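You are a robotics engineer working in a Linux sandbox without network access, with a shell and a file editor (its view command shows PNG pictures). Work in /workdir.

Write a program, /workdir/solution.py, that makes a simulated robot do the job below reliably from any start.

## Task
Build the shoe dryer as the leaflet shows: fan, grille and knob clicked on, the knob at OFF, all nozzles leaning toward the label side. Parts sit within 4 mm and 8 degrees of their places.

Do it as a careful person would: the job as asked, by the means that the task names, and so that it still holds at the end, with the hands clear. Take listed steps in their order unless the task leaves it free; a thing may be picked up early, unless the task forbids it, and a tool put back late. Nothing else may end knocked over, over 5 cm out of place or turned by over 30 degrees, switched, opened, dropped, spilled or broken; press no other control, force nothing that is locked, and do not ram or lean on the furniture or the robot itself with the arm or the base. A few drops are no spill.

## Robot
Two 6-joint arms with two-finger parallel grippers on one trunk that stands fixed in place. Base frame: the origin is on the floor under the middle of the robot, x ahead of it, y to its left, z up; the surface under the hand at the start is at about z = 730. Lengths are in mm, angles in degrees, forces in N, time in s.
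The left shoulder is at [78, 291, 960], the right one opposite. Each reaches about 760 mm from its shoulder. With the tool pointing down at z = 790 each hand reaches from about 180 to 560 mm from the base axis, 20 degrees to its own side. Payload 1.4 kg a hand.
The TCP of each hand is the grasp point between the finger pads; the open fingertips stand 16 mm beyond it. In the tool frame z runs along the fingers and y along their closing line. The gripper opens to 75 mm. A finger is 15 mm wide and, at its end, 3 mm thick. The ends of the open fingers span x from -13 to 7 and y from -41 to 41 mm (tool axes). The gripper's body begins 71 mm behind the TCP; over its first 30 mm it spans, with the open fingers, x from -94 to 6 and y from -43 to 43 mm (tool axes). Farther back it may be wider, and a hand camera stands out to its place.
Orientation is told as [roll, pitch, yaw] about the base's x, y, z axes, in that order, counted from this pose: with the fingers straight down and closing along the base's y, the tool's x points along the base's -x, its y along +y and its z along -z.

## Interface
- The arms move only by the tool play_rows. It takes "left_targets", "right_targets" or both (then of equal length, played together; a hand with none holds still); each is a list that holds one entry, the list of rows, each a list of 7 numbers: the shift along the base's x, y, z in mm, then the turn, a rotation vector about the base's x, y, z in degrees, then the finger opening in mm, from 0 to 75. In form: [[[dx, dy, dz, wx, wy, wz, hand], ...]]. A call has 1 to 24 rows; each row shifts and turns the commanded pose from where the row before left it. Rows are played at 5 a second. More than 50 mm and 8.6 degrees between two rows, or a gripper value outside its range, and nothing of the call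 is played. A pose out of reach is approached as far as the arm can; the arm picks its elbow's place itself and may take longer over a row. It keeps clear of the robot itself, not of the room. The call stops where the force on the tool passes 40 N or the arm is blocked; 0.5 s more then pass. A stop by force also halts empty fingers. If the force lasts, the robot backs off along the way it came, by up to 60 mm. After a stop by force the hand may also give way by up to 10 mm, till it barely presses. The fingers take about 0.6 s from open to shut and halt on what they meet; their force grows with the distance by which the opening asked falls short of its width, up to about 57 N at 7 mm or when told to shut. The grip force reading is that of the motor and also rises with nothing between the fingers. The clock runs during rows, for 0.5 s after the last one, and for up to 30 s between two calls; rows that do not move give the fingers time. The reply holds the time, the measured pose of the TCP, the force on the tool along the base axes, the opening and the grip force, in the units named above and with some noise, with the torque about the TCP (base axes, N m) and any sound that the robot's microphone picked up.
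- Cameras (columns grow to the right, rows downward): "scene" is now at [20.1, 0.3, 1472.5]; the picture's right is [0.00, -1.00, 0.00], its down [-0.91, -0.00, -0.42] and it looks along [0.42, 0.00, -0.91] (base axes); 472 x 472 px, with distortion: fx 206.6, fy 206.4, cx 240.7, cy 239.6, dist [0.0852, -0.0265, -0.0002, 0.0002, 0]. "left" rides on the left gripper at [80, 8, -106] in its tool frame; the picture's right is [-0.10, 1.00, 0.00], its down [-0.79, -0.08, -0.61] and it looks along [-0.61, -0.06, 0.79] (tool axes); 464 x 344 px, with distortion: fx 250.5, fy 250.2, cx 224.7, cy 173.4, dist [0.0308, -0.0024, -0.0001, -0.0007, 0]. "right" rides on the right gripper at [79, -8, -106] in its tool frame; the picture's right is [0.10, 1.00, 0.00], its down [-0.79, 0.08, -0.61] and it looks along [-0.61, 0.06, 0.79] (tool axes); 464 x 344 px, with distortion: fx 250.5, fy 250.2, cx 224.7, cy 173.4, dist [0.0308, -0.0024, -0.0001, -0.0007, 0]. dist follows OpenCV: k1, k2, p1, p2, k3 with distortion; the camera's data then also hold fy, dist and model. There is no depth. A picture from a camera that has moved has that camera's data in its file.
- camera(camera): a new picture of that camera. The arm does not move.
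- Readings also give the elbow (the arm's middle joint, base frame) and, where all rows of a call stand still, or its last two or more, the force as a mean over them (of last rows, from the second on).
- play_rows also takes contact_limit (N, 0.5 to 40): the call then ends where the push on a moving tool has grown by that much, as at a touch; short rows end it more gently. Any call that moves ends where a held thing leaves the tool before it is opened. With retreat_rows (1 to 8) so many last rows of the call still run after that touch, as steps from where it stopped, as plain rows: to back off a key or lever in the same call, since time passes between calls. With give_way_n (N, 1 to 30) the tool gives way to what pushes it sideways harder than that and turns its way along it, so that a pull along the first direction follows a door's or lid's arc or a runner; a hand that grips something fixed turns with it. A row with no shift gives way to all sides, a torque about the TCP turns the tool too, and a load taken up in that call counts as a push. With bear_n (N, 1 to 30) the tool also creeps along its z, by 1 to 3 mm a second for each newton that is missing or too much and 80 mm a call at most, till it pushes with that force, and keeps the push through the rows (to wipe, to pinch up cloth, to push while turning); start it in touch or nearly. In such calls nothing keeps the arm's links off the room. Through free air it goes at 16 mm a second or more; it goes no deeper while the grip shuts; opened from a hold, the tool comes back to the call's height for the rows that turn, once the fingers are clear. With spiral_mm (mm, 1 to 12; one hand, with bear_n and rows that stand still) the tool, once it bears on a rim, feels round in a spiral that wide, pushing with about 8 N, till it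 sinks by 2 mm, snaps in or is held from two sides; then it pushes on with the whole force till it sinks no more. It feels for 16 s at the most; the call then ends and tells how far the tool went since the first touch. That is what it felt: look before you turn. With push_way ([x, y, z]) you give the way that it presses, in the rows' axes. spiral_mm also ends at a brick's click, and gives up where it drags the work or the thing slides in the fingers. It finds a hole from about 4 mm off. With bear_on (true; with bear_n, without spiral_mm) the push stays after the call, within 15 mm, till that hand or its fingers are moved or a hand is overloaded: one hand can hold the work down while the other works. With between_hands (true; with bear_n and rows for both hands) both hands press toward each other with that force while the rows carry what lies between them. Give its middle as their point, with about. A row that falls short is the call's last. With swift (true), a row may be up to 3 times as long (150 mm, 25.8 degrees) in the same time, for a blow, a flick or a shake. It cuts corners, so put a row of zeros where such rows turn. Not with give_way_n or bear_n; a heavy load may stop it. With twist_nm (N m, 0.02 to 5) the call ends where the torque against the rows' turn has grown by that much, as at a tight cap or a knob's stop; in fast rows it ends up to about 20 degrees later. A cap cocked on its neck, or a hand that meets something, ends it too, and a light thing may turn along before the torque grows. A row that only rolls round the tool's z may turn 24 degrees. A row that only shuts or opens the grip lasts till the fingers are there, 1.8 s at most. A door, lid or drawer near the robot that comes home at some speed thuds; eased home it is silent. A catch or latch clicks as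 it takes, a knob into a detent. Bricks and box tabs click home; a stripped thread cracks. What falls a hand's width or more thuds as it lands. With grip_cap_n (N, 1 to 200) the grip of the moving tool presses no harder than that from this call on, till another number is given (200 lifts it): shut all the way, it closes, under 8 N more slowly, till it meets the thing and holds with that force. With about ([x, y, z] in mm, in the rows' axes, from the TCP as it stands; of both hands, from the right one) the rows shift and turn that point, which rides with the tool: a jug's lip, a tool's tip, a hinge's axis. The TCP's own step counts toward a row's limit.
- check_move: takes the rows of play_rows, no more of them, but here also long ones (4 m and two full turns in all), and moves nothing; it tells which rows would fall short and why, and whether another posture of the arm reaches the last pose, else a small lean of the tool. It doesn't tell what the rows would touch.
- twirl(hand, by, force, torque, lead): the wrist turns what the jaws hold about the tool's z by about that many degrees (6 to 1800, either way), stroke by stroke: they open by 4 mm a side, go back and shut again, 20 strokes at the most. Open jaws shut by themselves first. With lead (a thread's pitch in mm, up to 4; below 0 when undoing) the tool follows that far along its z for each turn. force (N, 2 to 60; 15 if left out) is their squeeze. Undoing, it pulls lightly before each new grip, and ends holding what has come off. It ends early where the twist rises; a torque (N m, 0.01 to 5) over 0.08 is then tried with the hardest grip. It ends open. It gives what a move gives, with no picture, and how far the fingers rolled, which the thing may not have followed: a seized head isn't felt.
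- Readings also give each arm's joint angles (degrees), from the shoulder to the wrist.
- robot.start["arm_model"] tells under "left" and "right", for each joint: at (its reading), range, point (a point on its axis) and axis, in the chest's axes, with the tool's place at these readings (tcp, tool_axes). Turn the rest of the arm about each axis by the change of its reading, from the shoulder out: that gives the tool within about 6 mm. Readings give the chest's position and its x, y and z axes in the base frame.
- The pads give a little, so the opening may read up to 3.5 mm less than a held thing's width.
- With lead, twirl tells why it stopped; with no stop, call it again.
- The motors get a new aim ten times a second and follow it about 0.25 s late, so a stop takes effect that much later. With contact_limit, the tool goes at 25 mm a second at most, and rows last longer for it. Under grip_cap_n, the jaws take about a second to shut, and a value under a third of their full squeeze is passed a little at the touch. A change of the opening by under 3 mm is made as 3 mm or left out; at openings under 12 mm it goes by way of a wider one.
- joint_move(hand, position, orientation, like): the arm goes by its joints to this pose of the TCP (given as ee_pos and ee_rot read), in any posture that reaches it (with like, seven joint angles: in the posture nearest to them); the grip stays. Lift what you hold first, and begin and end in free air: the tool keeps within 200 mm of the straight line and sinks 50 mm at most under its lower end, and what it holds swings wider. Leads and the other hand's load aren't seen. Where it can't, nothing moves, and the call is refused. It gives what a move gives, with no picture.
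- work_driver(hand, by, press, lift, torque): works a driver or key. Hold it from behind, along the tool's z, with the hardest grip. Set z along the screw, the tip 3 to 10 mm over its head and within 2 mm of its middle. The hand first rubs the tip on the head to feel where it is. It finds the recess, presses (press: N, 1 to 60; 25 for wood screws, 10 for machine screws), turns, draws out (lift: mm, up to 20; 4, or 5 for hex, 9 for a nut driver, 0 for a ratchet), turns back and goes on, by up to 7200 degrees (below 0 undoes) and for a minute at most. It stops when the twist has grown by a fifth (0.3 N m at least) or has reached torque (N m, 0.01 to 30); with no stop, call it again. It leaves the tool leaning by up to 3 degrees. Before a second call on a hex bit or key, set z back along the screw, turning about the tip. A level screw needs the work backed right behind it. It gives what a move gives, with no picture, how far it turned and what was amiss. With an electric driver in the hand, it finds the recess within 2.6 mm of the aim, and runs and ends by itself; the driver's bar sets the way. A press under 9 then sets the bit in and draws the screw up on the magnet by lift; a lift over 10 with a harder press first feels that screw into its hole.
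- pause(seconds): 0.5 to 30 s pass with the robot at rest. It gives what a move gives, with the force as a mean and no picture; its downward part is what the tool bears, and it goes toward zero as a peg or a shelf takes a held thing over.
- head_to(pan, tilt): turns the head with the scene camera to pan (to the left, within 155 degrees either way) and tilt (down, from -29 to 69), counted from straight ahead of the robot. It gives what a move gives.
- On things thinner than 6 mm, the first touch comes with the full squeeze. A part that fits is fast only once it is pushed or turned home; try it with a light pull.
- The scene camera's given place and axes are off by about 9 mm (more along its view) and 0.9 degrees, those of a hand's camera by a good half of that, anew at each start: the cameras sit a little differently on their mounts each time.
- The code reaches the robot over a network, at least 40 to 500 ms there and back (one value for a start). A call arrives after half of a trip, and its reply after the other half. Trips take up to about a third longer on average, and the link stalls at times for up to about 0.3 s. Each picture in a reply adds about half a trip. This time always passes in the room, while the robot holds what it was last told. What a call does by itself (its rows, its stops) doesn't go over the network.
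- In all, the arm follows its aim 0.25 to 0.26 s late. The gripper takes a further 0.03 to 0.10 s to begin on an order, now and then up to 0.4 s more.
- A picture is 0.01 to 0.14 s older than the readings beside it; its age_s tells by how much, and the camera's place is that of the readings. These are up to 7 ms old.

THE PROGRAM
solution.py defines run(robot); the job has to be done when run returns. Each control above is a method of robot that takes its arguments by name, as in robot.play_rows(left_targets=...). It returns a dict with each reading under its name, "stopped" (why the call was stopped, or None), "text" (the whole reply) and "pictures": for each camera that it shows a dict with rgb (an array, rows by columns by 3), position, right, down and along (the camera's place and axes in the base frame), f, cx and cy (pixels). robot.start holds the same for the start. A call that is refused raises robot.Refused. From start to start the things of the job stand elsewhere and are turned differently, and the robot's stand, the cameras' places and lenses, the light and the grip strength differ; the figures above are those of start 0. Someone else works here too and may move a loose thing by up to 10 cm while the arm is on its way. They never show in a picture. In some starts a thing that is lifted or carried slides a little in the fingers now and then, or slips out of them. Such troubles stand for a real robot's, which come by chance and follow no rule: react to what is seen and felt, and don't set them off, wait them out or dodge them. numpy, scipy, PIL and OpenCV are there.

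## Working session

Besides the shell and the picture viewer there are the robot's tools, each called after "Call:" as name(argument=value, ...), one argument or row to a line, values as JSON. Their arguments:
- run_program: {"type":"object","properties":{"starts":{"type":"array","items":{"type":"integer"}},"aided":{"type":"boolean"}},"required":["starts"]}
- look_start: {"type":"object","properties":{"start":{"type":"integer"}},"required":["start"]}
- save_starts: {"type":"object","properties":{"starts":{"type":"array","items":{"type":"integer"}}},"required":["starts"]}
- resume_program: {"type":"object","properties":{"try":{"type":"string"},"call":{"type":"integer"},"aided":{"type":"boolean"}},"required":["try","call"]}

Start 0 reads:
time_s: 0.0
left_ee_pos: [296.4, 155.7, 980.1]
left_ee_rot: [0.1, -0.2, -0.1]
left_ft_force: [0.0, 1.0, -0.4]
left_moment: [-0.01, 0.0, 0.03]
left_grip_width: 75.0
left_finger_force: 0.1
left_joint angles: [27.4, 9.3, 0.0, 94.5, 76.1, 90.2, 27.3]
left_elbow: [115.0, 271.1, 1221.0]
right_ee_pos: [276.1, -441.5, 977.2]
right_ee_rot: [-0.8, -0.1, -0.2]
right_ft_force: [0.4, 0.5, 1.0]
right_moment: [-0.01, 0.02, 0.01]
right_grip_width: 75.0
right_finger_force: 0.1
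right_joint angles: [-28.3, 4.8, 0.0, 100.2, 74.5, 90.6, -28.1]
right_elbow: [96.9, -320.0, 1223.0]
chest position: [0.1, -0.0, 960.1]
chest axes: [[1.0, 0.0004, 0.0], [-0.0004, 1.0, 0.0], [0.0, 0.0, 1.0]]
head pan, tilt: [0.2, 65.0]
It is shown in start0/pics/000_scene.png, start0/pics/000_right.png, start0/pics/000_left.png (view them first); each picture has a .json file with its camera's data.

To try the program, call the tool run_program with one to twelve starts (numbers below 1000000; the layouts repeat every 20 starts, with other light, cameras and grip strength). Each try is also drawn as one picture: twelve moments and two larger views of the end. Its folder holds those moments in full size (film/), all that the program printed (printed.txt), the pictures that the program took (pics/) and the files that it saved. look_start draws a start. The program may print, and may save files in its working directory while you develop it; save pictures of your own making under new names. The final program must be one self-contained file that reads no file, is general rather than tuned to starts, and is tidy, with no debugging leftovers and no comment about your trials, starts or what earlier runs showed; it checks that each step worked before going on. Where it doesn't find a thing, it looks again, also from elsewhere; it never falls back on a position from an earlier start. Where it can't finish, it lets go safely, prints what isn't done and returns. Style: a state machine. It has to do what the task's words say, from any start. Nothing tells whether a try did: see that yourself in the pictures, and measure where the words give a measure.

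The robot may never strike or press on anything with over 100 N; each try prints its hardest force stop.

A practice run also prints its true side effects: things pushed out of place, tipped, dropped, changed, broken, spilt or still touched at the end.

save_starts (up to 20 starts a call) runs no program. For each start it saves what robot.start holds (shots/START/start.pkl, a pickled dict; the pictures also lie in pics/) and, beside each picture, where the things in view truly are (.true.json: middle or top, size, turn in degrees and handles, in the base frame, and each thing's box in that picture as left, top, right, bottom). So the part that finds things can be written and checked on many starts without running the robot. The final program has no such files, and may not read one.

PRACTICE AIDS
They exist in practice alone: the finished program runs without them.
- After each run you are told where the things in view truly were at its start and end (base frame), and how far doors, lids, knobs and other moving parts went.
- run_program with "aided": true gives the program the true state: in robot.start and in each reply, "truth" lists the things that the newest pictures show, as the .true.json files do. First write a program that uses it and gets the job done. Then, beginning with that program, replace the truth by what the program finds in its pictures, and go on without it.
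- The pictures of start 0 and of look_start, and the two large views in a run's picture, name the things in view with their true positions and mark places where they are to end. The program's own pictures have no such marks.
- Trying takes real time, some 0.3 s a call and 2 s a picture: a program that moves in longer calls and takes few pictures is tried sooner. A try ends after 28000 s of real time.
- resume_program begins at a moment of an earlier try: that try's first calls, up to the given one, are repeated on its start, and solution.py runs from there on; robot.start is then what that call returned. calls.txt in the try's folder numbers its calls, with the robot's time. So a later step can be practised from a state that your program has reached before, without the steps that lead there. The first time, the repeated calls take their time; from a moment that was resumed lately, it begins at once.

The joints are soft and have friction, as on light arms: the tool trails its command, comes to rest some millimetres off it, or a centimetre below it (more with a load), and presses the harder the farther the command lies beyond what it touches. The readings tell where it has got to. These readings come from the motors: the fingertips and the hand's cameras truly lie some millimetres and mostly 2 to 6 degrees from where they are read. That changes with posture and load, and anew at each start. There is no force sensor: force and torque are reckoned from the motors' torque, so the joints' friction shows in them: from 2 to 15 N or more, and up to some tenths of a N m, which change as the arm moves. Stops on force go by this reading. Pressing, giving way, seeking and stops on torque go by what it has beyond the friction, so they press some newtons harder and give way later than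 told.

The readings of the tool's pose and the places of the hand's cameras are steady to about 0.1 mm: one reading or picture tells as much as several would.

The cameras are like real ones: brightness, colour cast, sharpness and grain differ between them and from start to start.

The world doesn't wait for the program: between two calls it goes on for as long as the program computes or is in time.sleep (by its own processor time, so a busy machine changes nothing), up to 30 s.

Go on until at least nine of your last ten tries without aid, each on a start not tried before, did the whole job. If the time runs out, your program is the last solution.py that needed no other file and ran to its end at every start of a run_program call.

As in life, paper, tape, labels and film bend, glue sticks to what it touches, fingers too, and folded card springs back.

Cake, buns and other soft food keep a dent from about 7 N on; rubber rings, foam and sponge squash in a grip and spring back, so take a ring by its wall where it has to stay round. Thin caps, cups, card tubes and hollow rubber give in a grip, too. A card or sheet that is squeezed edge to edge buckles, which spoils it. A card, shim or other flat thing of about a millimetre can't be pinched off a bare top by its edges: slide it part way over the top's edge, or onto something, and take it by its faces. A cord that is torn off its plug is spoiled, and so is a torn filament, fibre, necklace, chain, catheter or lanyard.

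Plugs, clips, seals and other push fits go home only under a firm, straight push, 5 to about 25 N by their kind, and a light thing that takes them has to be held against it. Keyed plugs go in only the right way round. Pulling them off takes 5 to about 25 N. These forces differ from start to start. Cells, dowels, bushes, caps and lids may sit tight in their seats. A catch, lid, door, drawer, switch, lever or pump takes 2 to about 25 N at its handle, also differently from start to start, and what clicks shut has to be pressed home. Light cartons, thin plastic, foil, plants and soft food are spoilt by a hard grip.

```bash
cd /workdir; ls -laR . | head -50; cat start0/pics/*.json; nproc; free -g; python3 -c "import cv2, numpy, scipy; print(cv2.__version__, numpy.__version__, scipy.__version__)"; pip list 2>/dev/null
```

```text
.:
total 16
drwxr-xr-x  4 agent agent 4096 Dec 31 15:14 .
drwxr-xr-x 22 root  root  4096 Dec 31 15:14 ..
drwxr-xr-x  2 agent agent 4096 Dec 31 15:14 pics
drwxr-xr-x  3 agent agent 4096 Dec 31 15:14 start0

./pics:
total 8
drwxr-xr-x 2 agent agent 4096 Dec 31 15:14 .
drwxr-xr-x 4 agent agent 4096 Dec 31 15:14 ..

./start0:
total 12
drwxr-xr-x 3 agent agent 4096 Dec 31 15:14 .
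drwxr-xr-x 4 agent agent 4096 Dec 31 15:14 ..
drwxr-xr-x 2 agent agent 4096 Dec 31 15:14 pics

./start0/pics:
total 804
drwxr-xr-x 2 agent agent   4096 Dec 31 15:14 .
drwxr-xr-x 3 agent agent   4096 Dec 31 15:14 ..
-rw-r--r-- 1 agent agent    277 Jan  1  1970 000_left.json
-rw-r--r-- 1 agent agent 260511 Jan  1  1970 000_left.png
-rw-r--r-- 1 agent agent    277 Jan  1  1970 000_right.json
-rw-r--r-- 1 agent agent 210441 Jan  1  1970 000_right.png
-rw-r--r-- 1 agent agent    269 Jan  1  1970 000_scene.json
-rw-r--r-- 1 agent agent 326323 Jan  1  1970 000_scene.png
{"position": [217.1, 162.9, 1085.8], "right": [0.0985, 0.9951, 0.0024], "down": [0.7842, -0.0791, 0.6154], "along": [0.6126, -0.0587, -0.7882], "f": 250.5, "cx": 224.7, "cy": 173.4, "fy": 250.2, "dist": [0.0308, -0.0024, -0.0001, -0.0007, 0], "model": "radial", "age_s": 0.048}{"position": [196.7, -448.3, 1083.2], "right": [-0.0942, 0.9954, -0.0142], "down": [0.7864, 0.0831, 0.612], "along": [0.6105, 0.0465, -0.7907], "f": 250.5, "cx": 224.7, "cy": 173.4, "fy": 250.2, "dist": [0.0308, -0.0024, -0.0001, -0.0007, 0], "model": "radial", "age_s": 0.028}{"position": [20.1, 0.3, 1472.5], "right": [0.0036, -1.0, 0.0], "down": [-0.9062, -0.0033, -0.4229], "along": [0.4229, 0.0015, -0.9062], "f": 206.6, "cx": 240.7, "cy": 239.6, "fy": 206.4, "dist": [0.0852, -0.0265, -0.0002, 0.0002, 0], "model": "radial", "age_s": 0.038}2
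               total        used        free      shared  buff/cache   available
Mem:               3           0           3           0           0           3
Swap:              0           0           0
4.12.0 2.3.5 1.16.1
```

View /workdir/start0/pics/000_scene.png

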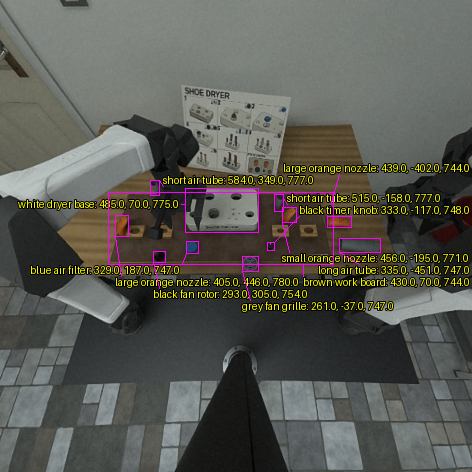

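View /workdir/start0/pics/000_right.png

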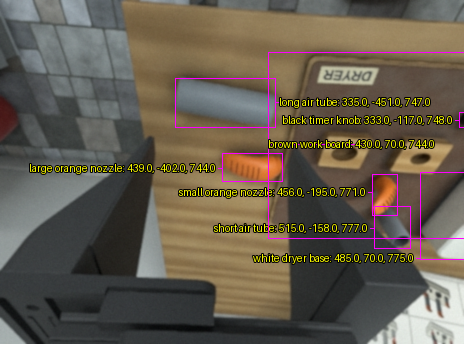

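View /workdir/start0/pics/000_left.png

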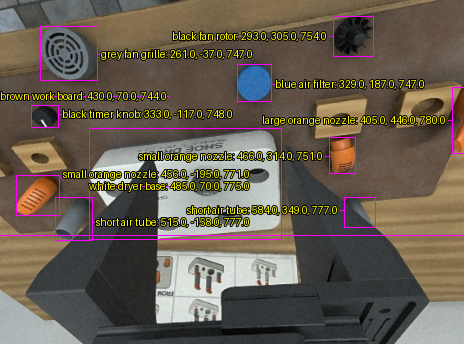

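Call:
save_starts(
  starts=[0,1,2,3,4,5,6,7,8,9,10,11,12,13,14,15,16,17,18,19],
)

```text
shots/0: start.pkl, pics/000_scene.true.json, pics/000_right.true.json, pics/000_left.true.json
shots/1: start.pkl, pics/000_scene.true.json, pics/000_right.true.json, pics/000_left.true.json
shots/2: start.pkl, pics/000_scene.true.json, pics/000_right.true.json, pics/000_left.true.json
shots/3: start.pkl, pics/000_scene.true.json, pics/000_right.true.json, pics/000_left.true.json
shots/4: start.pkl, pics/000_scene.true.json, pics/000_right.true.json, pics/000_left.true.json
shots/5: start.pkl, pics/000_scene.true.json, pics/000_right.true.json, pics/000_left.true.json
shots/6: start.pkl, pics/000_scene.true.json, pics/000_right.true.json, pics/000_left.true.json
shots/7: start.pkl, pics/000_scene.true.json, pics/000_right.true.json, pics/000_left.true.json
shots/8: start.pkl, pics/000_scene.true.json, pics/000_right.true.json, pics/000_left.true.json
shots/9: start.pkl, pics/000_scene.true.json, pics/000_right.true.json, pics/000_left.true.json
shots/10: start.pkl, pics/000_scene.true.json, pics/000_right.true.json, pics/000_left.true.json
shots/11: start.pkl, pics/000_scene.true.json, pics/000_right.true.json, pics/000_left.true.json
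shots/12: start.pkl, pics/000_scene.true.json, pics/000_right.true.json, pics/000_left.true.json
shots/13: start.pkl, pics/000_scene.true.json, pics/000_right.true.json, pics/000_left.true.json
shots/14: start.pkl, pics/000_scene.true.json, pics/000_right.true.json, pics/000_left.true.json
shots/15: start.pkl, pics/000_scene.true.json, pics/000_right.true.json, pics/000_left.true.json
shots/16: start.pkl, pics/000_scene.true.json, pics/000_right.true.json, pics/000_left.true.json
shots/17: start.pkl, pics/000_scene.true.json, pics/000_right.true.json, pics/000_left.true.json
shots/18: start.pkl, pics/000_scene.true.json, pics/000_right.true.json, pics/000_left.true.json
shots/19: start.pkl, pics/000_scene.true.json, pics/000_right.true.json, pics/000_left.true.json
```

Call:
look_start(
  start=1,
)

```text
time_s: 0.0
left_ee_pos: [286.6, 168.5, 1027.5]
left_ee_rot: [0.4, 0.8, 0.0]
left_ft_force: [-0.3, 0.1, 0.4]
left_moment: [0.03, -0.01, -0.02]
left_grip_width: 75.0
left_finger_force: 0.0
left_joint angles: [25.9, 7.9, 0.0, 85.4, 87.5, 90.0, 25.9]
left_elbow: [110.9, 275.0, 1220.9]
right_ee_pos: [257.7, -91.3, 1028.8]
right_ee_rot: [-0.1, -0.1, 0.2]
right_ft_force: [0.3, -0.5, 0.4]
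right_moment: [-0.02, -0.03, -0.01]
right_grip_width: 75.0
right_finger_force: 0.0
right_joint angles: [40.9, 11.4, 0.0, 80.8, 87.7, 90.1, 40.7]
right_elbow: [114.9, -253.0, 1219.1]
chest position: [-0.1, -0.1, 960.0]
chest axes: [[1.0, 0.0, 0.0], [0.0, 1.0, 0.0], [0.0, 0.0, 1.0]]
head pan, tilt: [7.5, 62.1]
pictures: runs/002_start1/pics/000_scene.png, runs/002_start1/pics/000_right.png, runs/002_start1/pics/000_left.png
```

```bash
cd /workdir; ls -R shots/0; cat shots/0/pics/000_scene.true.json; echo; python3 -c "
import pickle
d=pickle.load(open('shots/0/start.pkl','rb'))
for k,v in d.items():
    if k=='pictures':
        for c,p in v.items(): print(c,{a:(b if a!='rgb' else b.shape) for a,b in p.items()})
    else: print(k,repr(v))
"
```

```text
shots/0:
pics
start.pkl

shots/0/pics:
000_left.json
000_left.png
000_left.true.json
000_right.json
000_right.png
000_right.true.json
000_scene.json
000_scene.png
000_scene.true.json
{"time_s": 0.0, "things": [{"name": "white dryer base", "centre": [485.0, 70.0, 775.0], "size": [280.0, 170.0, 71.0], "yaw": -90.0, "tilt": 0, "foot_top_z": [740.0, 811.0], "box": [185, 188, 258, 232]}, {"name": "blue air filter", "centre": [329.0, 187.0, 747.0], "size": [45.0, 45.0, 15.0], "yaw": 31.0, "tilt": 0, "foot_top_z": [740.0, 755.0], "box": [186, 241, 198, 253]}, {"name": "short air tube", "centre": [584.0, 349.0, 777.0], "size": [33.0, 26.0, 75.0], "yaw": 21.0, "tilt": 0, "foot_top_z": [740.0, 815.0], "box": [150, 180, 159, 195]}, {"name": "small orange nozzle", "centre": [466.0, 314.0, 751.0], "size": [34.0, 47.0, 62.0], "yaw": 99.0, "tilt": 66, "foot_top_z": [717.0, 785.0]}, {"name": "short air tube", "centre": [515.0, -158.0, 777.0], "size": [33.0, 26.0, 75.0], "yaw": -166.0, "tilt": 0, "foot_top_z": [740.0, 815.0], "box": [274,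 194, 283, 211]}, {"name": "small orange nozzle", "centre": [456.0, -195.0, 771.0], "size": [34.0, 47.0, 62.0], "yaw": 33.0, "tilt": 0, "foot_top_z": [740.0, 802.0], "box": [282, 207, 296, 222]}, {"name": "large orange nozzle", "centre": [405.0, 446.0, 780.0], "size": [44.0, 67.0, 80.0], "yaw": 26.0, "tilt": 0, "foot_top_z": [740.0, 820.0], "box": [115, 215, 128, 236]}, {"name": "long air tube", "centre": [335.0, -451.0, 747.0], "size": [42.0, 33.0, 130.0], "yaw": 174.0, "tilt": 90, "foot_top_z": [724.0, 771.0], "box": [339, 238, 380, 252]}, {"name": "large orange nozzle", "centre": [439.0, -402.0, 744.0], "size": [44.0, 67.0, 80.0], "yaw": 0.0, "tilt": 62, "foot_top_z": [696.0, 792.0], "box": [327, 216, 351, 227]}, {"name": "black fan rotor", "centre": [293.0, 305.0, 754.0], "size": [38.0, 38.0, 29.0], "yaw": 167.0, "tilt": 0, "foot_top_z": [740.0, 769.0], "box": [153, 251, 165, 262]}, {"name": "grey fan grille", "centre": [261.0, -37.0, 747.0], "size": [57.0, 57.0, 19.0], "yaw": 94.0, "tilt": 17, "foot_top_z": [729.0, 765.0], "box": [242, 256, 258, 271]}, {"name": "black timer knob", "centre": [333.0, -117.0, 748.0], "size": [27.0, 27.0, 17.0], "yaw": -92.0, "tilt": 0, "foot_top_z": [740.0, 757.0], "box": [267, 242, 274, 250]}, {"name": "brown work board", "centre": [430.0, 70.0, 744.0], "size": [840.0, 320.0, 28.0], "yaw": -90.0, "tilt": 0, "foot_top_z": [730.0, 758.0], "box": [108, 192, 333, 264]}]}
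stopped None
text 'time_s: 0.0\nleft_ee_pos: [296.4, 155.7, 980.1]\nleft_ee_rot: [0.1, -0.2, -0.1]\nleft_ft_force: [0.0, 1.0, -0.4]\nleft_moment: [-0.01, 0.0, 0.03]\nleft_grip_width: 75.0\nleft_finger_force: 0.1\nleft_joint angles: [27.4, 9.3, 0.0, 94.5, 76.1, 90.2, 27.3]\nleft_elbow: [115.0, 271.1, 1221.0]\nright_ee_pos: [276.1, -441.5, 977.2]\nright_ee_rot: [-0.8, -0.1, -0.2]\nright_ft_force: [0.4, 0.5, 1.0]\nright_moment: [-0.01, 0.02, 0.01]\nright_grip_width: 75.0\nright_finger_force: 0.1\nright_joint angles: [-28.3, 4.8, 0.0, 100.2, 74.5, 90.6, -28.1]\nright_elbow: [96.9, -320.0, 1223.0]\nchest position: [0.1, -0.0, 960.1]\nchest axes: [[1.0, 0.0004, 0.0], [-0.0004, 1.0, 0.0], [0.0, 0.0, 1.0]]\nhead pan, tilt: [0.2, 65.0]'
time_s 0.0
left_ee_pos [296.4, 155.7, 980.1]
left_ee_rot [0.1, -0.2, -0.1]
left_ft_force [0.0, 1.0, -0.4]
left_moment [-0.01, 0.0, 0.03]
left_grip_width 75.0
left_finger_force 0.1
left_joint angles [27.4, 9.3, 0.0, 94.5, 76.1, 90.2, 27.3]
left_elbow [115.0, 271.1, 1221.0]
right_ee_pos [276.1, -441.5, 977.2]
right_ee_rot [-0.8, -0.1, -0.2]
right_ft_force [0.4, 0.5, 1.0]
right_moment [-0.01, 0.02, 0.01]
right_grip_width 75.0
right_finger_force 0.1
right_joint angles [-28.3, 4.8, 0.0, 100.2, 74.5, 90.6, -28.1]
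right_elbow [96.9, -320.0, 1223.0]
chest position [0.1, -0.0, 960.1]
chest axes [[1.0, 0.0004, 0.0], [-0.0004, 1.0, 0.0], [0.0, 0.0, 1.0]]
head pan, tilt [0.2, 65.0]
scene {'position': array([2.0100e+01, 3.0000e-01, 1.4725e+03]), 'right': array([ 0.0036, -1.    ,  0.    ]), 'down': array([-0.9062, -0.0033, -0.4229]), 'along': array([ 0.4229,  0.0015, -0.9062]), 'f': 206.6, 'cx': 240.7, 'cy': 239.6, 'fy': 206.4, 'dist': array([ 0.0852, -0.0265, -0.0002,  0.0002,  0.    ]), 'model': 'radial', 'age_s': 0.038, 'rgb': (472, 472, 3)}
right {'position': array([ 196.7, -448.3, 1083.2]), 'right': array([-0.0942,  0.9954, -0.0142]), 'down': array([0.7864, 0.0831, 0.612 ]), 'along': array([ 0.6105,  0.0465, -0.7907]), 'f': 250.5, 'cx': 224.7, 'cy': 173.4, 'fy': 250.2, 'dist': array([ 0.0308, -0.0024, -0.0001, -0.0007,  0.    ]), 'model': 'radial', 'age_s': 0.028, 'rgb': (344, 464, 3)}
left {'position': array([ 217.1,  162.9, 1085.8]), 'right': array([0.0985, 0.9951, 0.0024]), 'down': array([ 0.7842, -0.0791,  0.6154]), 'along': array([ 0.6126, -0.0587, -0.7882]), 'f': 250.5, 'cx': 224.7, 'cy': 173.4, 'fy': 250.2, 'dist': array([ 0.0308, -0.0024, -0.0001, -0.0007,  0.    ]), 'model': 'radial', 'age_s': 0.048, 'rgb': (344, 464, 3)}
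arm_model {'left': {'at': [27.41, 9.28, 0.0, 94.47, 76.09, 90.23, 27.33], 'range': [[-148.0, 173.0], [-88.0, 118.0], [0.0, 0.0], [2.0, 175.0], [-88.0, 88.0], [2.0, 178.0], [-118.0, 118.0]], 'point': [[60.0, 300.0, -40.9], [77.7, 290.8, 0.0], [77.7, 290.8, 0.0], [115.6, 271.2, 260.5], [339.5, 155.0, 260.6], [374.7, 136.8, 186.7], [339.8, 155.1, 151.3]], 'axis': [[0.0, 0.0, -1.0], [0.4603, 0.8877, 0.0], [0.0, 0.0, 0.0], [0.4603, 0.8877, 0.0], [0.4603, 0.8877, 0.0], [0.8877, -0.4603, 0.0028], [-0.0043, -0.0023, 1.0]], 'slides': [False, False, False, False, False, False, False], 'tcp': [296.4, 155.4, 20.1], 'tool_axes': [[-1.0, 0.0013, -0.0043], [0.0013, 1.0, 0.0023], [0.0043, 0.0023, -1.0]]}, 'right': {'at': [-28.28, 4.8, 0.0, 100.24, 74.53, 90.64, -28.09], 'range': [[-148.0, 173.0], [-88.0, 118.0], [0.0, 0.0], [2.0, 175.0], [-88.0, 88.0], [2.0, 178.0], [-118.0, 118.0]], 'point': [[60.0, -300.0, -40.9], [77.6, -309.5, 0.0], [77.6, -309.5, 0.0], [97.1, -319.9, 263.1], [319.2, -439.4, 257.4], [354.4, -458.4, 183.7], [319.7, -440.1, 148.1]], 'axis': [[0.0, 0.0, 1.0], [0.4737, 0.8807, 0.0], [0.0, 0.0, 0.0], [0.4737, 0.8807, 0.0], [0.4737, 0.8807, 0.0], [-0.8806, 0.4737, -0.0073], [0.0011, -0.0134, -0.9999]], 'slides': [False, False, False, False, False, False, False], 'tcp': [275.8, -441.7, 17.1], 'tool_axes': [[-1.0, 0.0033, -0.0012], [0.0033, 0.9999, -0.0133], [0.0011, -0.0134, -0.9999]]}}
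```

View /workdir/runs/002_start1/pics/000_scene.png

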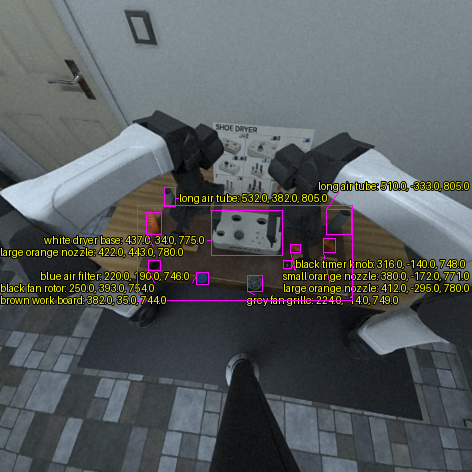

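```bash
cd /workdir; mkdir -p v; python3 -c "
import cv2, numpy as np
im=cv2.imread('shots/0/pics/000_scene.png')
c=im[70:290,90:400]
cv2.imwrite('v/a.png',cv2.resize(c,None,fx=4.5,fy=4.5,interpolation=cv2.INTER_CUBIC))
im=cv2.imread('shots/0/pics/000_left.png')
cv2.imwrite('v/b.png',cv2.resize(im,None,fx=3,fy=3,interpolation=cv2.INTER_CUBIC))
"
python3 - <<'E'
import json,glob
for s in range(20):
    T={}
    for c in ['scene','left','right']:
        for t in json.load(open(f'/workdir/shots/{s}/pics/000_{c}.true.json'))['things']:
            T[(t['name'],tuple(t['centre']))]=t
    print('start',s)
    for k in sorted(T):
        t=T[k]; print('   ',t['name'],t['centre'],t['size'],t['yaw'],t['tilt'],[x for x in t if x not in ('name','centre','size','yaw','tilt','foot_top_z','box')])
    if s>=5: break
E
```

```text
start 0
    black fan rotor [293.0, 305.0, 754.0] [38.0, 38.0, 29.0] 167.0 0 []
    black timer knob [333.0, -117.0, 748.0] [27.0, 27.0, 17.0] -92.0 0 []
    blue air filter [329.0, 187.0, 747.0] [45.0, 45.0, 15.0] 31.0 0 []
    brown work board [430.0, 70.0, 744.0] [840.0, 320.0, 28.0] -90.0 0 []
    grey fan grille [261.0, -37.0, 747.0] [57.0, 57.0, 19.0] 94.0 17 []
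    large orange nozzle [405.0, 446.0, 780.0] [44.0, 67.0, 80.0] 26.0 0 []
    large orange nozzle [439.0, -402.0, 744.0] [44.0, 67.0, 80.0] 0.0 62 []
    long air tube [335.0, -451.0, 747.0] [42.0, 33.0, 130.0] 174.0 90 []
    short air tube [515.0, -158.0, 777.0] [33.0, 26.0, 75.0] -166.0 0 []
    short air tube [584.0, 349.0, 777.0] [33.0, 26.0, 75.0] 21.0 0 []
    small orange nozzle [456.0, -195.0, 771.0] [34.0, 47.0, 62.0] 33.0 0 []
    small orange nozzle [466.0, 314.0, 751.0] [34.0, 47.0, 62.0] 99.0 66 []
    white dryer base [485.0, 70.0, 775.0] [280.0, 170.0, 71.0] -90.0 0 []
start 1
    black fan rotor [250.0, 393.0, 754.0] [38.0, 38.0, 29.0] -83.0 0 []
    black timer knob [316.0, -140.0, 748.0] [27.0, 27.0, 17.0] 76.0 0 []
    blue air filter [220.0, 190.0, 746.0] [45.0, 45.0, 15.0] -83.0 26 []
    brown work board [382.0, 35.0, 744.0] [840.0, 320.0, 28.0] -91.0 0 []
    grey fan grille [224.0, -14.0, 749.0] [57.0, 57.0, 19.0] -123.0 0 []
    large orange nozzle [412.0, -295.0, 780.0] [44.0, 67.0, 80.0] -168.0 0 []
    large orange nozzle [422.0, 443.0, 780.0] [44.0, 67.0, 80.0] 105.0 0 []
    long air tube [510.0, -333.0, 805.0] [42.0, 33.0, 130.0] -111.0 0 []
    long air tube [532.0, 382.0, 805.0] [42.0, 33.0, 130.0] 24.0 0 []
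    short air tube [446.0, -212.0, 777.0] [33.0, 26.0, 75.0] -90.0 0 []
    short air tube [456.0, 327.0, 777.0] [33.0, 26.0, 75.0] 87.0 0 []
    small orange nozzle [367.0, 299.0, 775.0] [34.0, 47.0, 62.0] -20.0 1 []
    small orange nozzle [380.0, -172.0, 771.0] [34.0, 47.0, 62.0] -66.0 0 []
    white dryer base [437.0, 34.0, 775.0] [280.0, 170.0, 71.0] -91.0 0 []
start 2
    black fan rotor [211.0, 104.0, 752.0] [38.0, 38.0, 29.0] -7.0 29 []
    black timer knob [280.0, -57.0, 748.0] [27.0, 27.0, 17.0] -140.0 0 []
    blue air filter [265.0, -126.0, 747.0] [45.0, 45.0, 15.0] 61.0 0 []
    brown work board [380.0, 70.0, 744.0] [840.0, 320.0, 28.0] -90.0 0 []
    grey fan grille [239.0, 21.0, 749.0] [57.0, 57.0, 19.0] 105.0 0 []
    large orange nozzle [417.0, 432.0, 780.0] [44.0, 67.0, 80.0] -105.0 0 []
    large orange nozzle [479.0, -251.0, 780.0] [44.0, 67.0, 80.0] 72.0 0 []
    long air tube [327.0, -444.0, 747.0] [42.0, 33.0, 130.0] -2.0 90 []
    long air tube [562.0, 342.0, 795.0] [42.0, 33.0, 130.0] -153.0 0 []
    short air tube [447.0, 337.0, 777.0] [33.0, 26.0, 75.0] -154.0 0 []
    short air tube [599.0, -188.0, 743.0] [33.0, 26.0, 75.0] -99.0 90 []
    small orange nozzle [299.0, 313.0, 771.0] [34.0, 47.0, 62.0] -18.0 0 []
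    small orange nozzle [405.0, -185.0, 771.0] [34.0, 47.0, 62.0] -16.0 0 []
    white dryer base [449.0, 84.0, 775.0] [280.0, 170.0, 71.0] 73.0 0 []
start 3
    black fan rotor [343.0, 306.0, 754.0] [38.0, 38.0, 29.0] 55.0 0 []
    black timer knob [345.0, -186.0, 748.0] [27.0, 27.0, 17.0] -83.0 0 []
    blue air filter [324.0, 174.0, 747.0] [45.0, 45.0, 15.0] -16.0 0 []
    brown work board [466.0, -33.0, 744.0] [840.0, 320.0, 28.0] -91.0 0 []
    grey fan grille [355.0, -56.0, 749.0] [57.0, 57.0, 19.0] -2.0 0 []
    large orange nozzle [469.0, -389.0, 756.0] [44.0, 67.0, 80.0] -18.0 67 []
    large orange nozzle [493.0, 324.0, 780.0] [44.0, 67.0, 80.0] -86.0 0 []
    long air tube [382.0, -417.0, 805.0] [42.0, 33.0, 130.0] -124.0 0 []
    long air tube [624.0, 194.0, 805.0] [42.0, 33.0, 130.0] -156.0 0 []
    short air tube [543.0, -283.0, 777.0] [33.0, 26.0, 75.0] -34.0 0 []
    short air tube [624.0, 261.0, 777.0] [33.0, 26.0, 75.0] 171.0 0 []
    small orange nozzle [417.0, -262.0, 775.0] [34.0, 47.0, 62.0] -91.0 0 []
    small orange nozzle [493.0, 238.0, 771.0] [34.0, 47.0, 62.0] -94.0 0 []
    white dryer base [544.0, -44.0, 775.0] [280.0, 170.0, 71.0] -96.0 0 []
start 4
    black fan rotor [280.0, 64.0, 754.0] [38.0, 38.0, 29.0] -75.0 0 []
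    black timer knob [306.0, -221.0, 748.0] [27.0, 27.0, 17.0] -72.0 0 []
    blue air filter [337.0, -1.0, 747.0] [45.0, 45.0, 15.0] -89.0 0 []
    brown work board [437.0, -35.0, 744.0] [840.0, 320.0, 28.0] -89.0 0 []
    grey fan grille [271.0, -91.0, 748.0] [57.0, 57.0, 19.0] 40.0 18 []
    large orange nozzle [425.0, -418.0, 780.0] [44.0, 67.0, 80.0] 151.0 0 []
    large orange nozzle [453.0, 267.0, 780.0] [44.0, 67.0, 80.0] 18.0 0 []
    long air tube [296.0, -339.0, 805.0] [42.0, 33.0, 130.0] 90.0 0 []
    long air tube [556.0, 222.0, 805.0] [42.0, 33.0, 130.0] 140.0 0 []
    short air tube [556.0, 345.0, 777.0] [33.0, 26.0, 75.0] -137.0 0 []
    short air tube [574.0, -243.0, 777.0] [33.0, 26.0, 75.0] 126.0 0 []
    small orange nozzle [355.0, 118.0, 771.0] [34.0, 47.0, 62.0] -169.0 0 []
    small orange nozzle [454.0, -254.0, 771.0] [34.0, 47.0, 62.0] -165.0 0 []
    white dryer base [492.0, -34.0, 775.0] [280.0, 170.0, 71.0] -89.0 0 []
start 5
    black fan rotor [502.0, 180.0, 754.0] [38.0, 38.0, 29.0] 134.0 0 []
    black timer knob [429.0, -187.0, 748.0] [27.0, 27.0, 17.0] -117.0 0 []
    blue air filter [329.0, 222.0, 747.0] [45.0, 45.0, 15.0] 20.0 0 []
    brown work board [487.0, -43.0, 744.0] [840.0, 320.0, 28.0] -88.0 0 []
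    grey fan grille [389.0, -98.0, 749.0] [57.0, 57.0, 19.0] -88.0 0 []
    large orange nozzle [435.0, 373.0, 780.0] [44.0, 67.0, 80.0] -105.0 0 []
    large orange nozzle [505.0, -403.0, 780.0] [44.0, 67.0, 80.0] -144.0 0 []
    long air tube [367.0, -391.0, 805.0] [42.0, 33.0, 130.0] 66.0 0 []
    long air tube [657.0, 208.0, 795.0] [42.0, 33.0, 130.0] -74.0 0 []
    short air tube [578.0, -232.0, 777.0] [33.0, 26.0, 75.0] -107.0 0 []
    short air tube [604.0, 289.0, 777.0] [33.0, 26.0, 75.0] -33.0 0 []
    small orange nozzle [496.0, 245.0, 771.0] [34.0, 47.0, 62.0] 103.0 0 []
    small orange nozzle [498.0, -306.0, 753.0] [34.0, 47.0, 62.0] 0.0 76 []
    white dryer base [542.0, -41.0, 775.0] [280.0, 170.0, 71.0] -88.0 0 []
```

View /workdir/v/a.png

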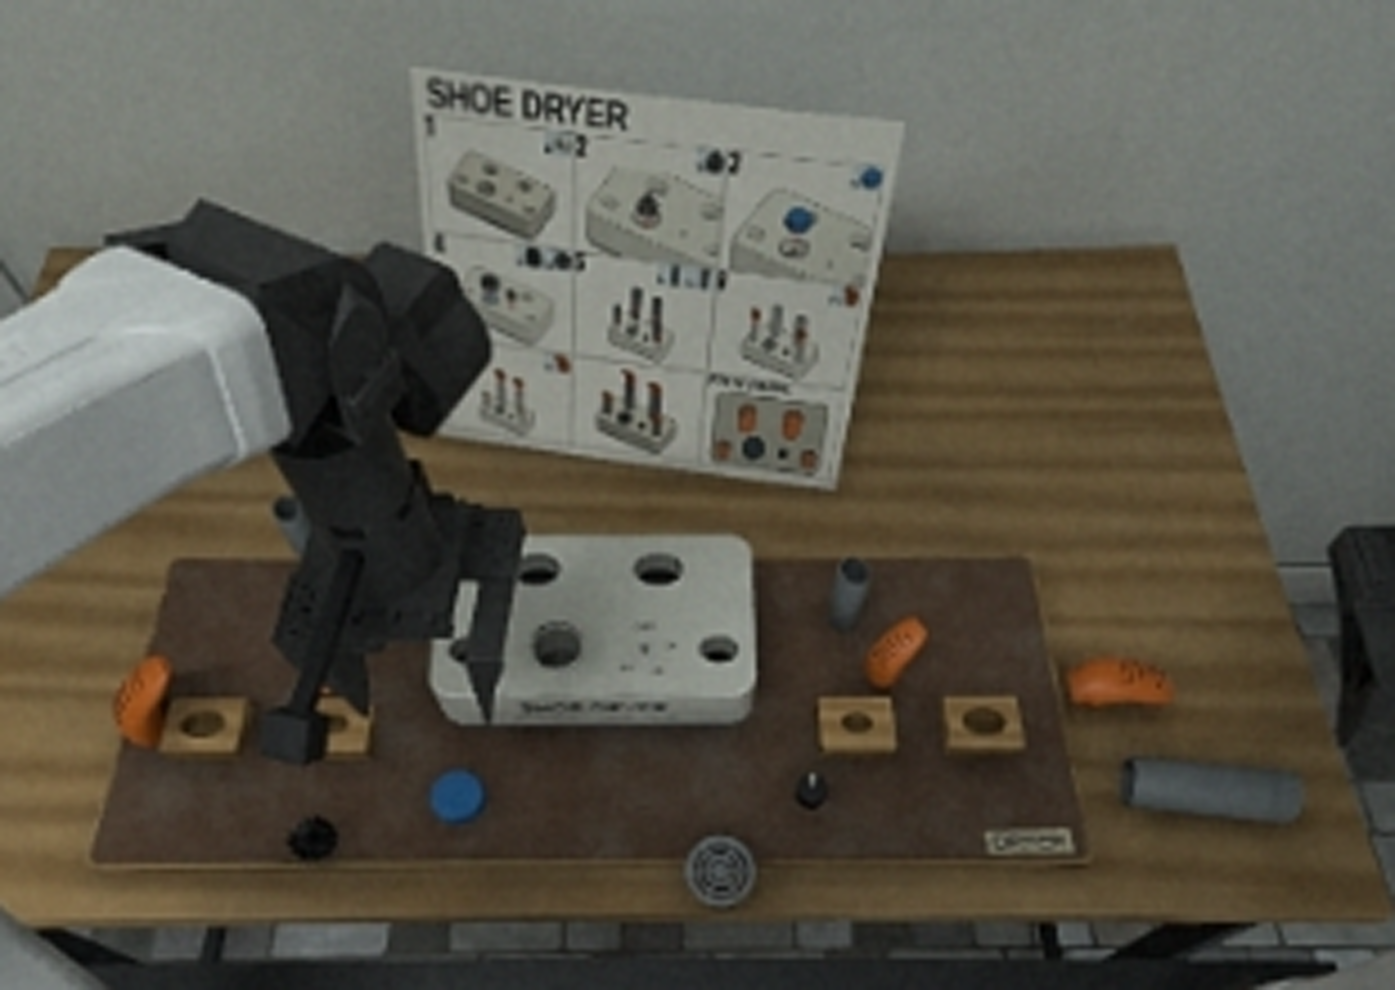

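View /workdir/v/b.png

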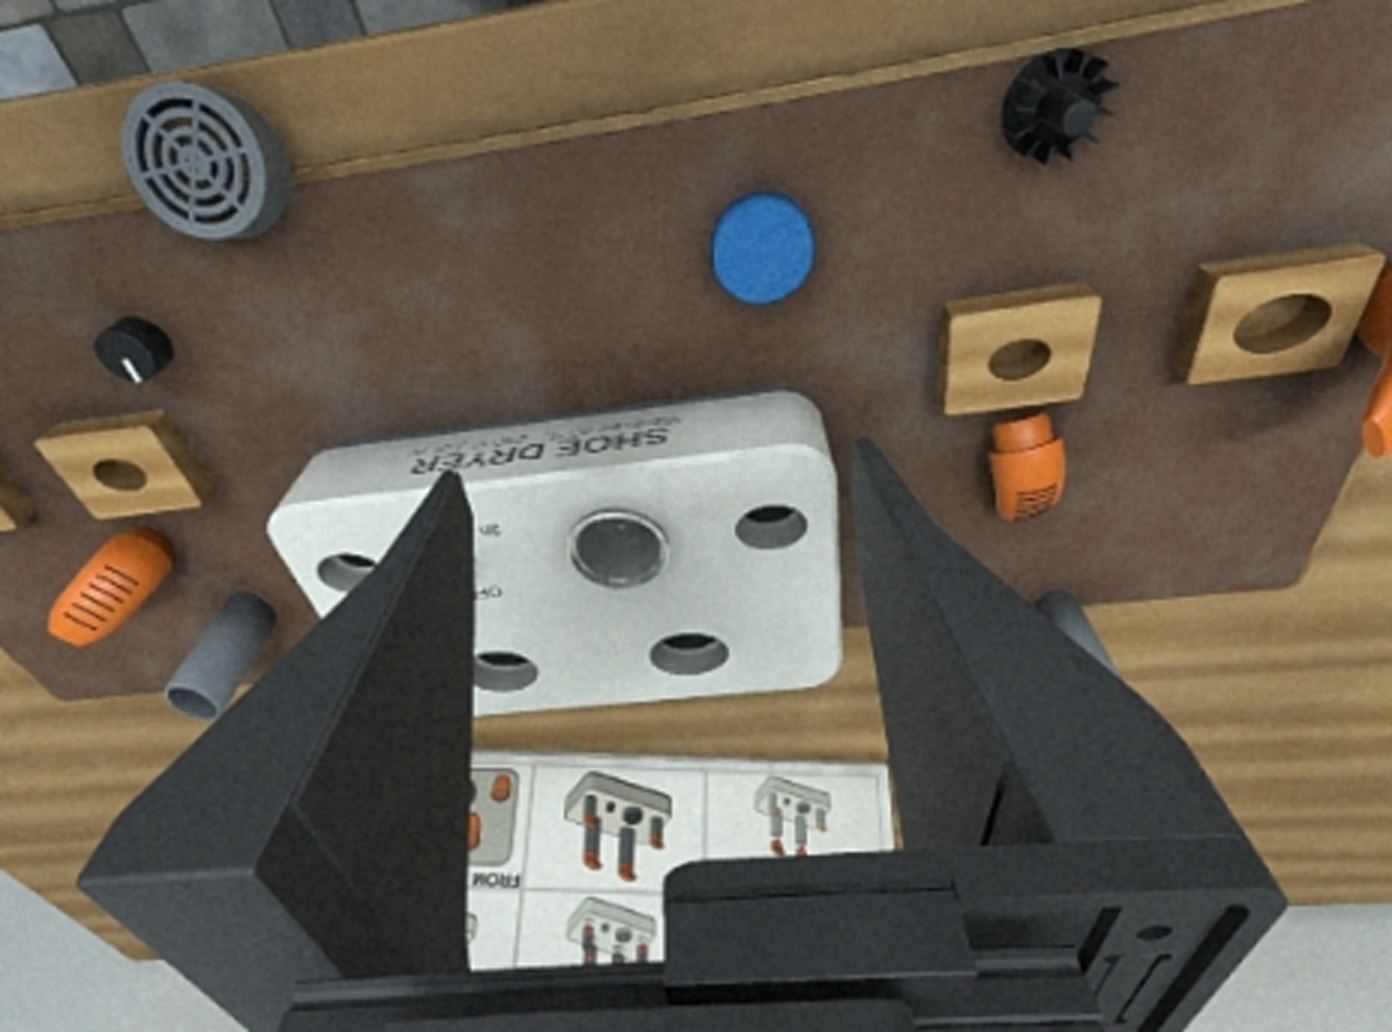

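```bash
cd /workdir; python3 - <<'E'
import json,glob
import numpy as np, cv2
ab={'black fan rotor':'fan','black timer knob':'knob','blue air filter':'filt','brown work board':'board','grey fan grille':'gril','large orange nozzle':'LN','small orange nozzle':'SN','long air tube':'LT','short air tube':'ST','white dryer base':'base'}
for s in range(20):
    T={}
    for c in ['scene','left','right']:
        for t in json.load(open(f'/workdir/shots/{s}/pics/000_{c}.true.json'))['things']:
            T[(t['name'],tuple(t['centre']))]=t
    print(s,'; '.join(f"{ab.get(T[k]['name'],T[k]['name'])} {int(k[1][0])},{int(k[1][1])},{int(k[1][2])} y{int(T[k]['yaw'])}"+(f" t{T[k]['tilt']}" if T[k]['tilt'] else '') for k in sorted(T)))
for g in range(2):
    ims=[]
    for s in range(g*10,g*10+10):
        im=cv2.imread(f'shots/{s}/pics/000_scene.png')[90:330,60:420]
        im=cv2.resize(im,None,fx=1.5,fy=1.5,interpolation=cv2.INTER_CUBIC)
        cv2.putText(im,str(s),(5,25),0,1,(0,255,255),2)
        ims.append(im)
    ims+= [ims[0]*0]*2
    cv2.imwrite(f'v/m{g}.png',np.vstack([np.hstack(ims[i*3:i*3+3]) for i in range(4)]))
E
```

```text
0 fan 293,305,754 y167; knob 333,-117,748 y-92; filt 329,187,747 y31; board 430,70,744 y-90; gril 261,-37,747 y94 t17; LN 405,446,780 y26; LN 439,-402,744 y0 t62; LT 335,-451,747 y174 t90; ST 515,-158,777 y-166; ST 584,349,777 y21; SN 456,-195,771 y33; SN 466,314,751 y99 t66; base 485,70,775 y-90
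1 fan 250,393,754 y-83; knob 316,-140,748 y76; filt 220,190,746 y-83 t26; board 382,35,744 y-91; gril 224,-14,749 y-123; LN 412,-295,780 y-168; LN 422,443,780 y105; LT 510,-333,805 y-111; LT 532,382,805 y24; ST 446,-212,777 y-90; ST 456,327,777 y87; SN 367,299,775 y-20 t1; SN 380,-172,771 y-66; base 437,34,775 y-91
2 fan 211,104,752 y-7 t29; knob 280,-57,748 y-140; filt 265,-126,747 y61; board 380,70,744 y-90; gril 239,21,749 y105; LN 417,432,780 y-105; LN 479,-251,780 y72; LT 327,-444,747 y-2 t90; LT 562,342,795 y-153; ST 447,337,777 y-154; ST 599,-188,743 y-99 t90; SN 299,313,771 y-18; SN 405,-185,771 y-16; base 449,84,775 y73
3 fan 343,306,754 y55; knob 345,-186,748 y-83; filt 324,174,747 y-16; board 466,-33,744 y-91; gril 355,-56,749 y-2; LN 469,-389,756 y-18 t67; LN 493,324,780 y-86; LT 382,-417,805 y-124; LT 624,194,805 y-156; ST 543,-283,777 y-34; ST 624,261,777 y171; SN 417,-262,775 y-91; SN 493,238,771 y-94; base 544,-44,775 y-96
4 fan 280,64,754 y-75; knob 306,-221,748 y-72; filt 337,-1,747 y-89; board 437,-35,744 y-89; gril 271,-91,748 y40 t18; LN 425,-418,780 y151; LN 453,267,780 y18; LT 296,-339,805 y90; LT 556,222,805 y140; ST 556,345,777 y-137; ST 574,-243,777 y126; SN 355,118,771 y-169; SN 454,-254,771 y-165; base 492,-34,775 y-89
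5 fan 502,180,754 y134; knob 429,-187,748 y-117; filt 329,222,747 y20; board 487,-43,744 y-88; gril 389,-98,749 y-88; LN 435,373,780 y-105; LN 505,-403,780 y-144; LT 367,-391,805 y66; LT 657,208,795 y-74; ST 578,-232,777 y-107; ST 604,289,777 y-33; SN 496,245,771 y103; SN 498,-306,753 y0 t76; base 542,-41,775 y-88
6 fan 457,463,754 y-126; knob 264,-34,743 y-108 t87; filt 475,296,747 y138; board 445,75,744 y-92; gril 343,27,749 y-92; LN 371,-303,780 y129; LN 383,472,780 y-25; LT 520,388,805 y1; LT 533,-336,805 y20; ST 551,454,777 y0; ST 612,-292,767 y-31; SN 380,344,771 y3; SN 477,-125,771 y111; base 500,74,775 y-92
7 fan 413,332,754 y136; knob 377,-286,748 y157; filt 351,-40,747 y93; gril 323,-122,749 y140; LN 406,224,755 y-104 t64; LN 494,-496,780 y-32; LT 523,-345,805 y-23; LT 585,174,805 y116; ST 633,-330,777 y117; ST 640,218,777 y-103; SN 416,137,771 y86; SN 437,-302,775 y-90; base 536,-71,775 y-90
8 fan 446,364,754 y133; knob 368,-208,748 y-162; filt 337,104,747 y-119; board 485,-52,744 y-91; gril 320,-112,749 y78 t20; LN 447,251,780 y-144; LN 479,-372,780 y-125; LT 353,-377,805 y-98; LT 672,298,795 y-54; ST 618,182,777 y126; ST 636,-281,777 y-56; SN 407,139,771 y93; SN 416,-287,771 y110; base 546,-88,775 y-2
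9 fan 346,383,754 y44; knob 323,-140,748 y35; filt 393,-132,747 y-28; board 480,20,744 y-90; gril 380,-32,749 y-90; LN 425,325,784 y-180 t9; LN 510,-262,780 y-19; LT 371,-378,805 y98; LT 661,352,795 y-129; ST 550,335,777 y111; ST 702,-270,743 y-82 t90; SN 481,-173,771 y-76; SN 532,252,771 y141; base 535,20,775 y-90
10 fan 334,47,754 y-134; knob 282,-149,748 y121; filt 304,143,747 y126; board 430,-30,744 y-90; gril 289,-64,749 y115; LN 345,-540,752 y-118 t128; LN 451,340,780 y153; LT 470,-297,805 y-169; LT 543,336,805 y12; ST 515,224,777 y49; SN 308,-266,771 y-147; SN 378,155,771 y151; base 485,-30,775 y-90
11 fan 273,87,754 y-137; knob 330,-207,748 y-140; filt 290,-41,747 y175; board 430,-80,744 y-90; gril 330,-132,749 y-90; LN 409,340,770 y29; LN 482,-375,754 y98 t62; LT 487,-489,805 y-13; LT 588,167,805 y-92; ST 511,158,777 y15; ST 606,-441,767 y87; SN 444,215,771 y-12; SN 465,-299,751 y66 t66; base 485,-80,775 y-90
12 fan 318,60,754 y126; knob 262,-261,745 y91 t37; filt 325,175,747 y53; board 434,-83,744 y-92; gril 296,-150,749 y-91; LN 365,263,780 y148; LN 436,-469,780 y-44; LT 569,-477,805 y-163; LT 595,279,805 y178; ST 562,169,777 y110; ST 572,-297,777 y-116; SN 462,-332,771 y27; SN 471,141,771 y169; base 489,-85,775 y-92
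13 fan 524,264,754 y116; knob 380,-160,748 y-28; filt 322,147,747 y-35; gril 322,-14,749 y17; LN 484,456,749 y168 t70; LN 494,-383,780 y139; LT 542,399,805 y77; LT 582,-369,805 y-17; ST 633,-219,777 y106; ST 698,307,746 y163 t90; SN 435,250,775 y-90; SN 512,-233,771 y146; base 535,20,775 y-90
14 fan 327,192,754 y115; knob 330,-257,748 y-140; filt 263,-98,745 y-180 t23; board 430,-130,744 y-90; gril 283,-176,749 y-62; LN 416,334,744 y-169 t63; LN 466,-461,780 y-148; LT 479,-536,805 y3; LT 539,128,805 y78; ST 497,-370,777 y49; ST 570,246,777 y-1; SN 385,-360,775 y-90; SN 455,118,771 y-32; base 485,-130,775 y-90
15 fan 423,378,754 y-38; knob 269,-111,748 y36; filt 209,167,744 y47 t19; board 380,70,744 y-90; gril 240,29,749 y169; LN 281,444,780 y-38; LN 401,-240,780 y17; LT 442,-349,805 y141; LT 488,455,805 y77; ST 489,327,777 y25; ST 570,-225,767 y166; SN 335,300,775 y-90; SN 399,-145,771 y22; base 435,70,775 y-90
16 fan 399,294,754 y-32; knob 252,-161,748 y140; filt 211,257,745 y-43 t21; board 380,20,744 y-90; gril 210,-77,747 y157 t16; LN 292,-285,757 y-36 t71; LN 314,313,763 y153 t52; LT 465,-480,746 y-176 t90; LT 514,400,805 y11; ST 473,281,777 y91; ST 598,-298,743 y94 t90; SN 295,198,771 y-52; SN 426,-227,771 y-177; base 435,20,775 y-90
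17 fan 308,39,751 y120 t23; knob 305,-165,743 y-95 t85; filt 356,149,747 y-135; board 480,20,744 y-90; gril 349,-81,749 y-90; LN 385,335,780 y-90; LN 461,-500,752 y118 t128; LT 522,-278,805 y49; LT 567,394,805 y178; ST 706,-365,743 y-100 t90; SN 374,255,751 y-72 t66; SN 513,-211,771 y111; base 535,20,775 y-90
18 fan 369,322,754 y144; knob 363,-266,748 y177; filt 274,140,747 y118; board 430,-80,744 y-90; gril 330,-132,749 y-90; LN 472,-495,780 y-31; LN 475,305,780 y-19; LT 315,-348,805 y-92; LT 667,196,747 y-90 t90; ST 551,-265,777 y87; ST 566,259,777 y-64; SN 463,-290,771 y138; SN 464,171,771 y18; base 485,-80,775 y-90
19 fan 396,43,754 y42; knob 341,-264,748 y-145; filt 316,-94,746 y-164 t26; board 480,-130,744 y-90; gril 314,-181,748 y174 t18; LN 497,393,752 y-34 t128; LN 539,-419,780 y99; LT 333,-420,805 y123; LT 733,222,751 y-162 t90; ST 609,126,777 y29; SN 484,157,771 y166; SN 494,-331,771 y65; base 535,-130,775 y-90
```

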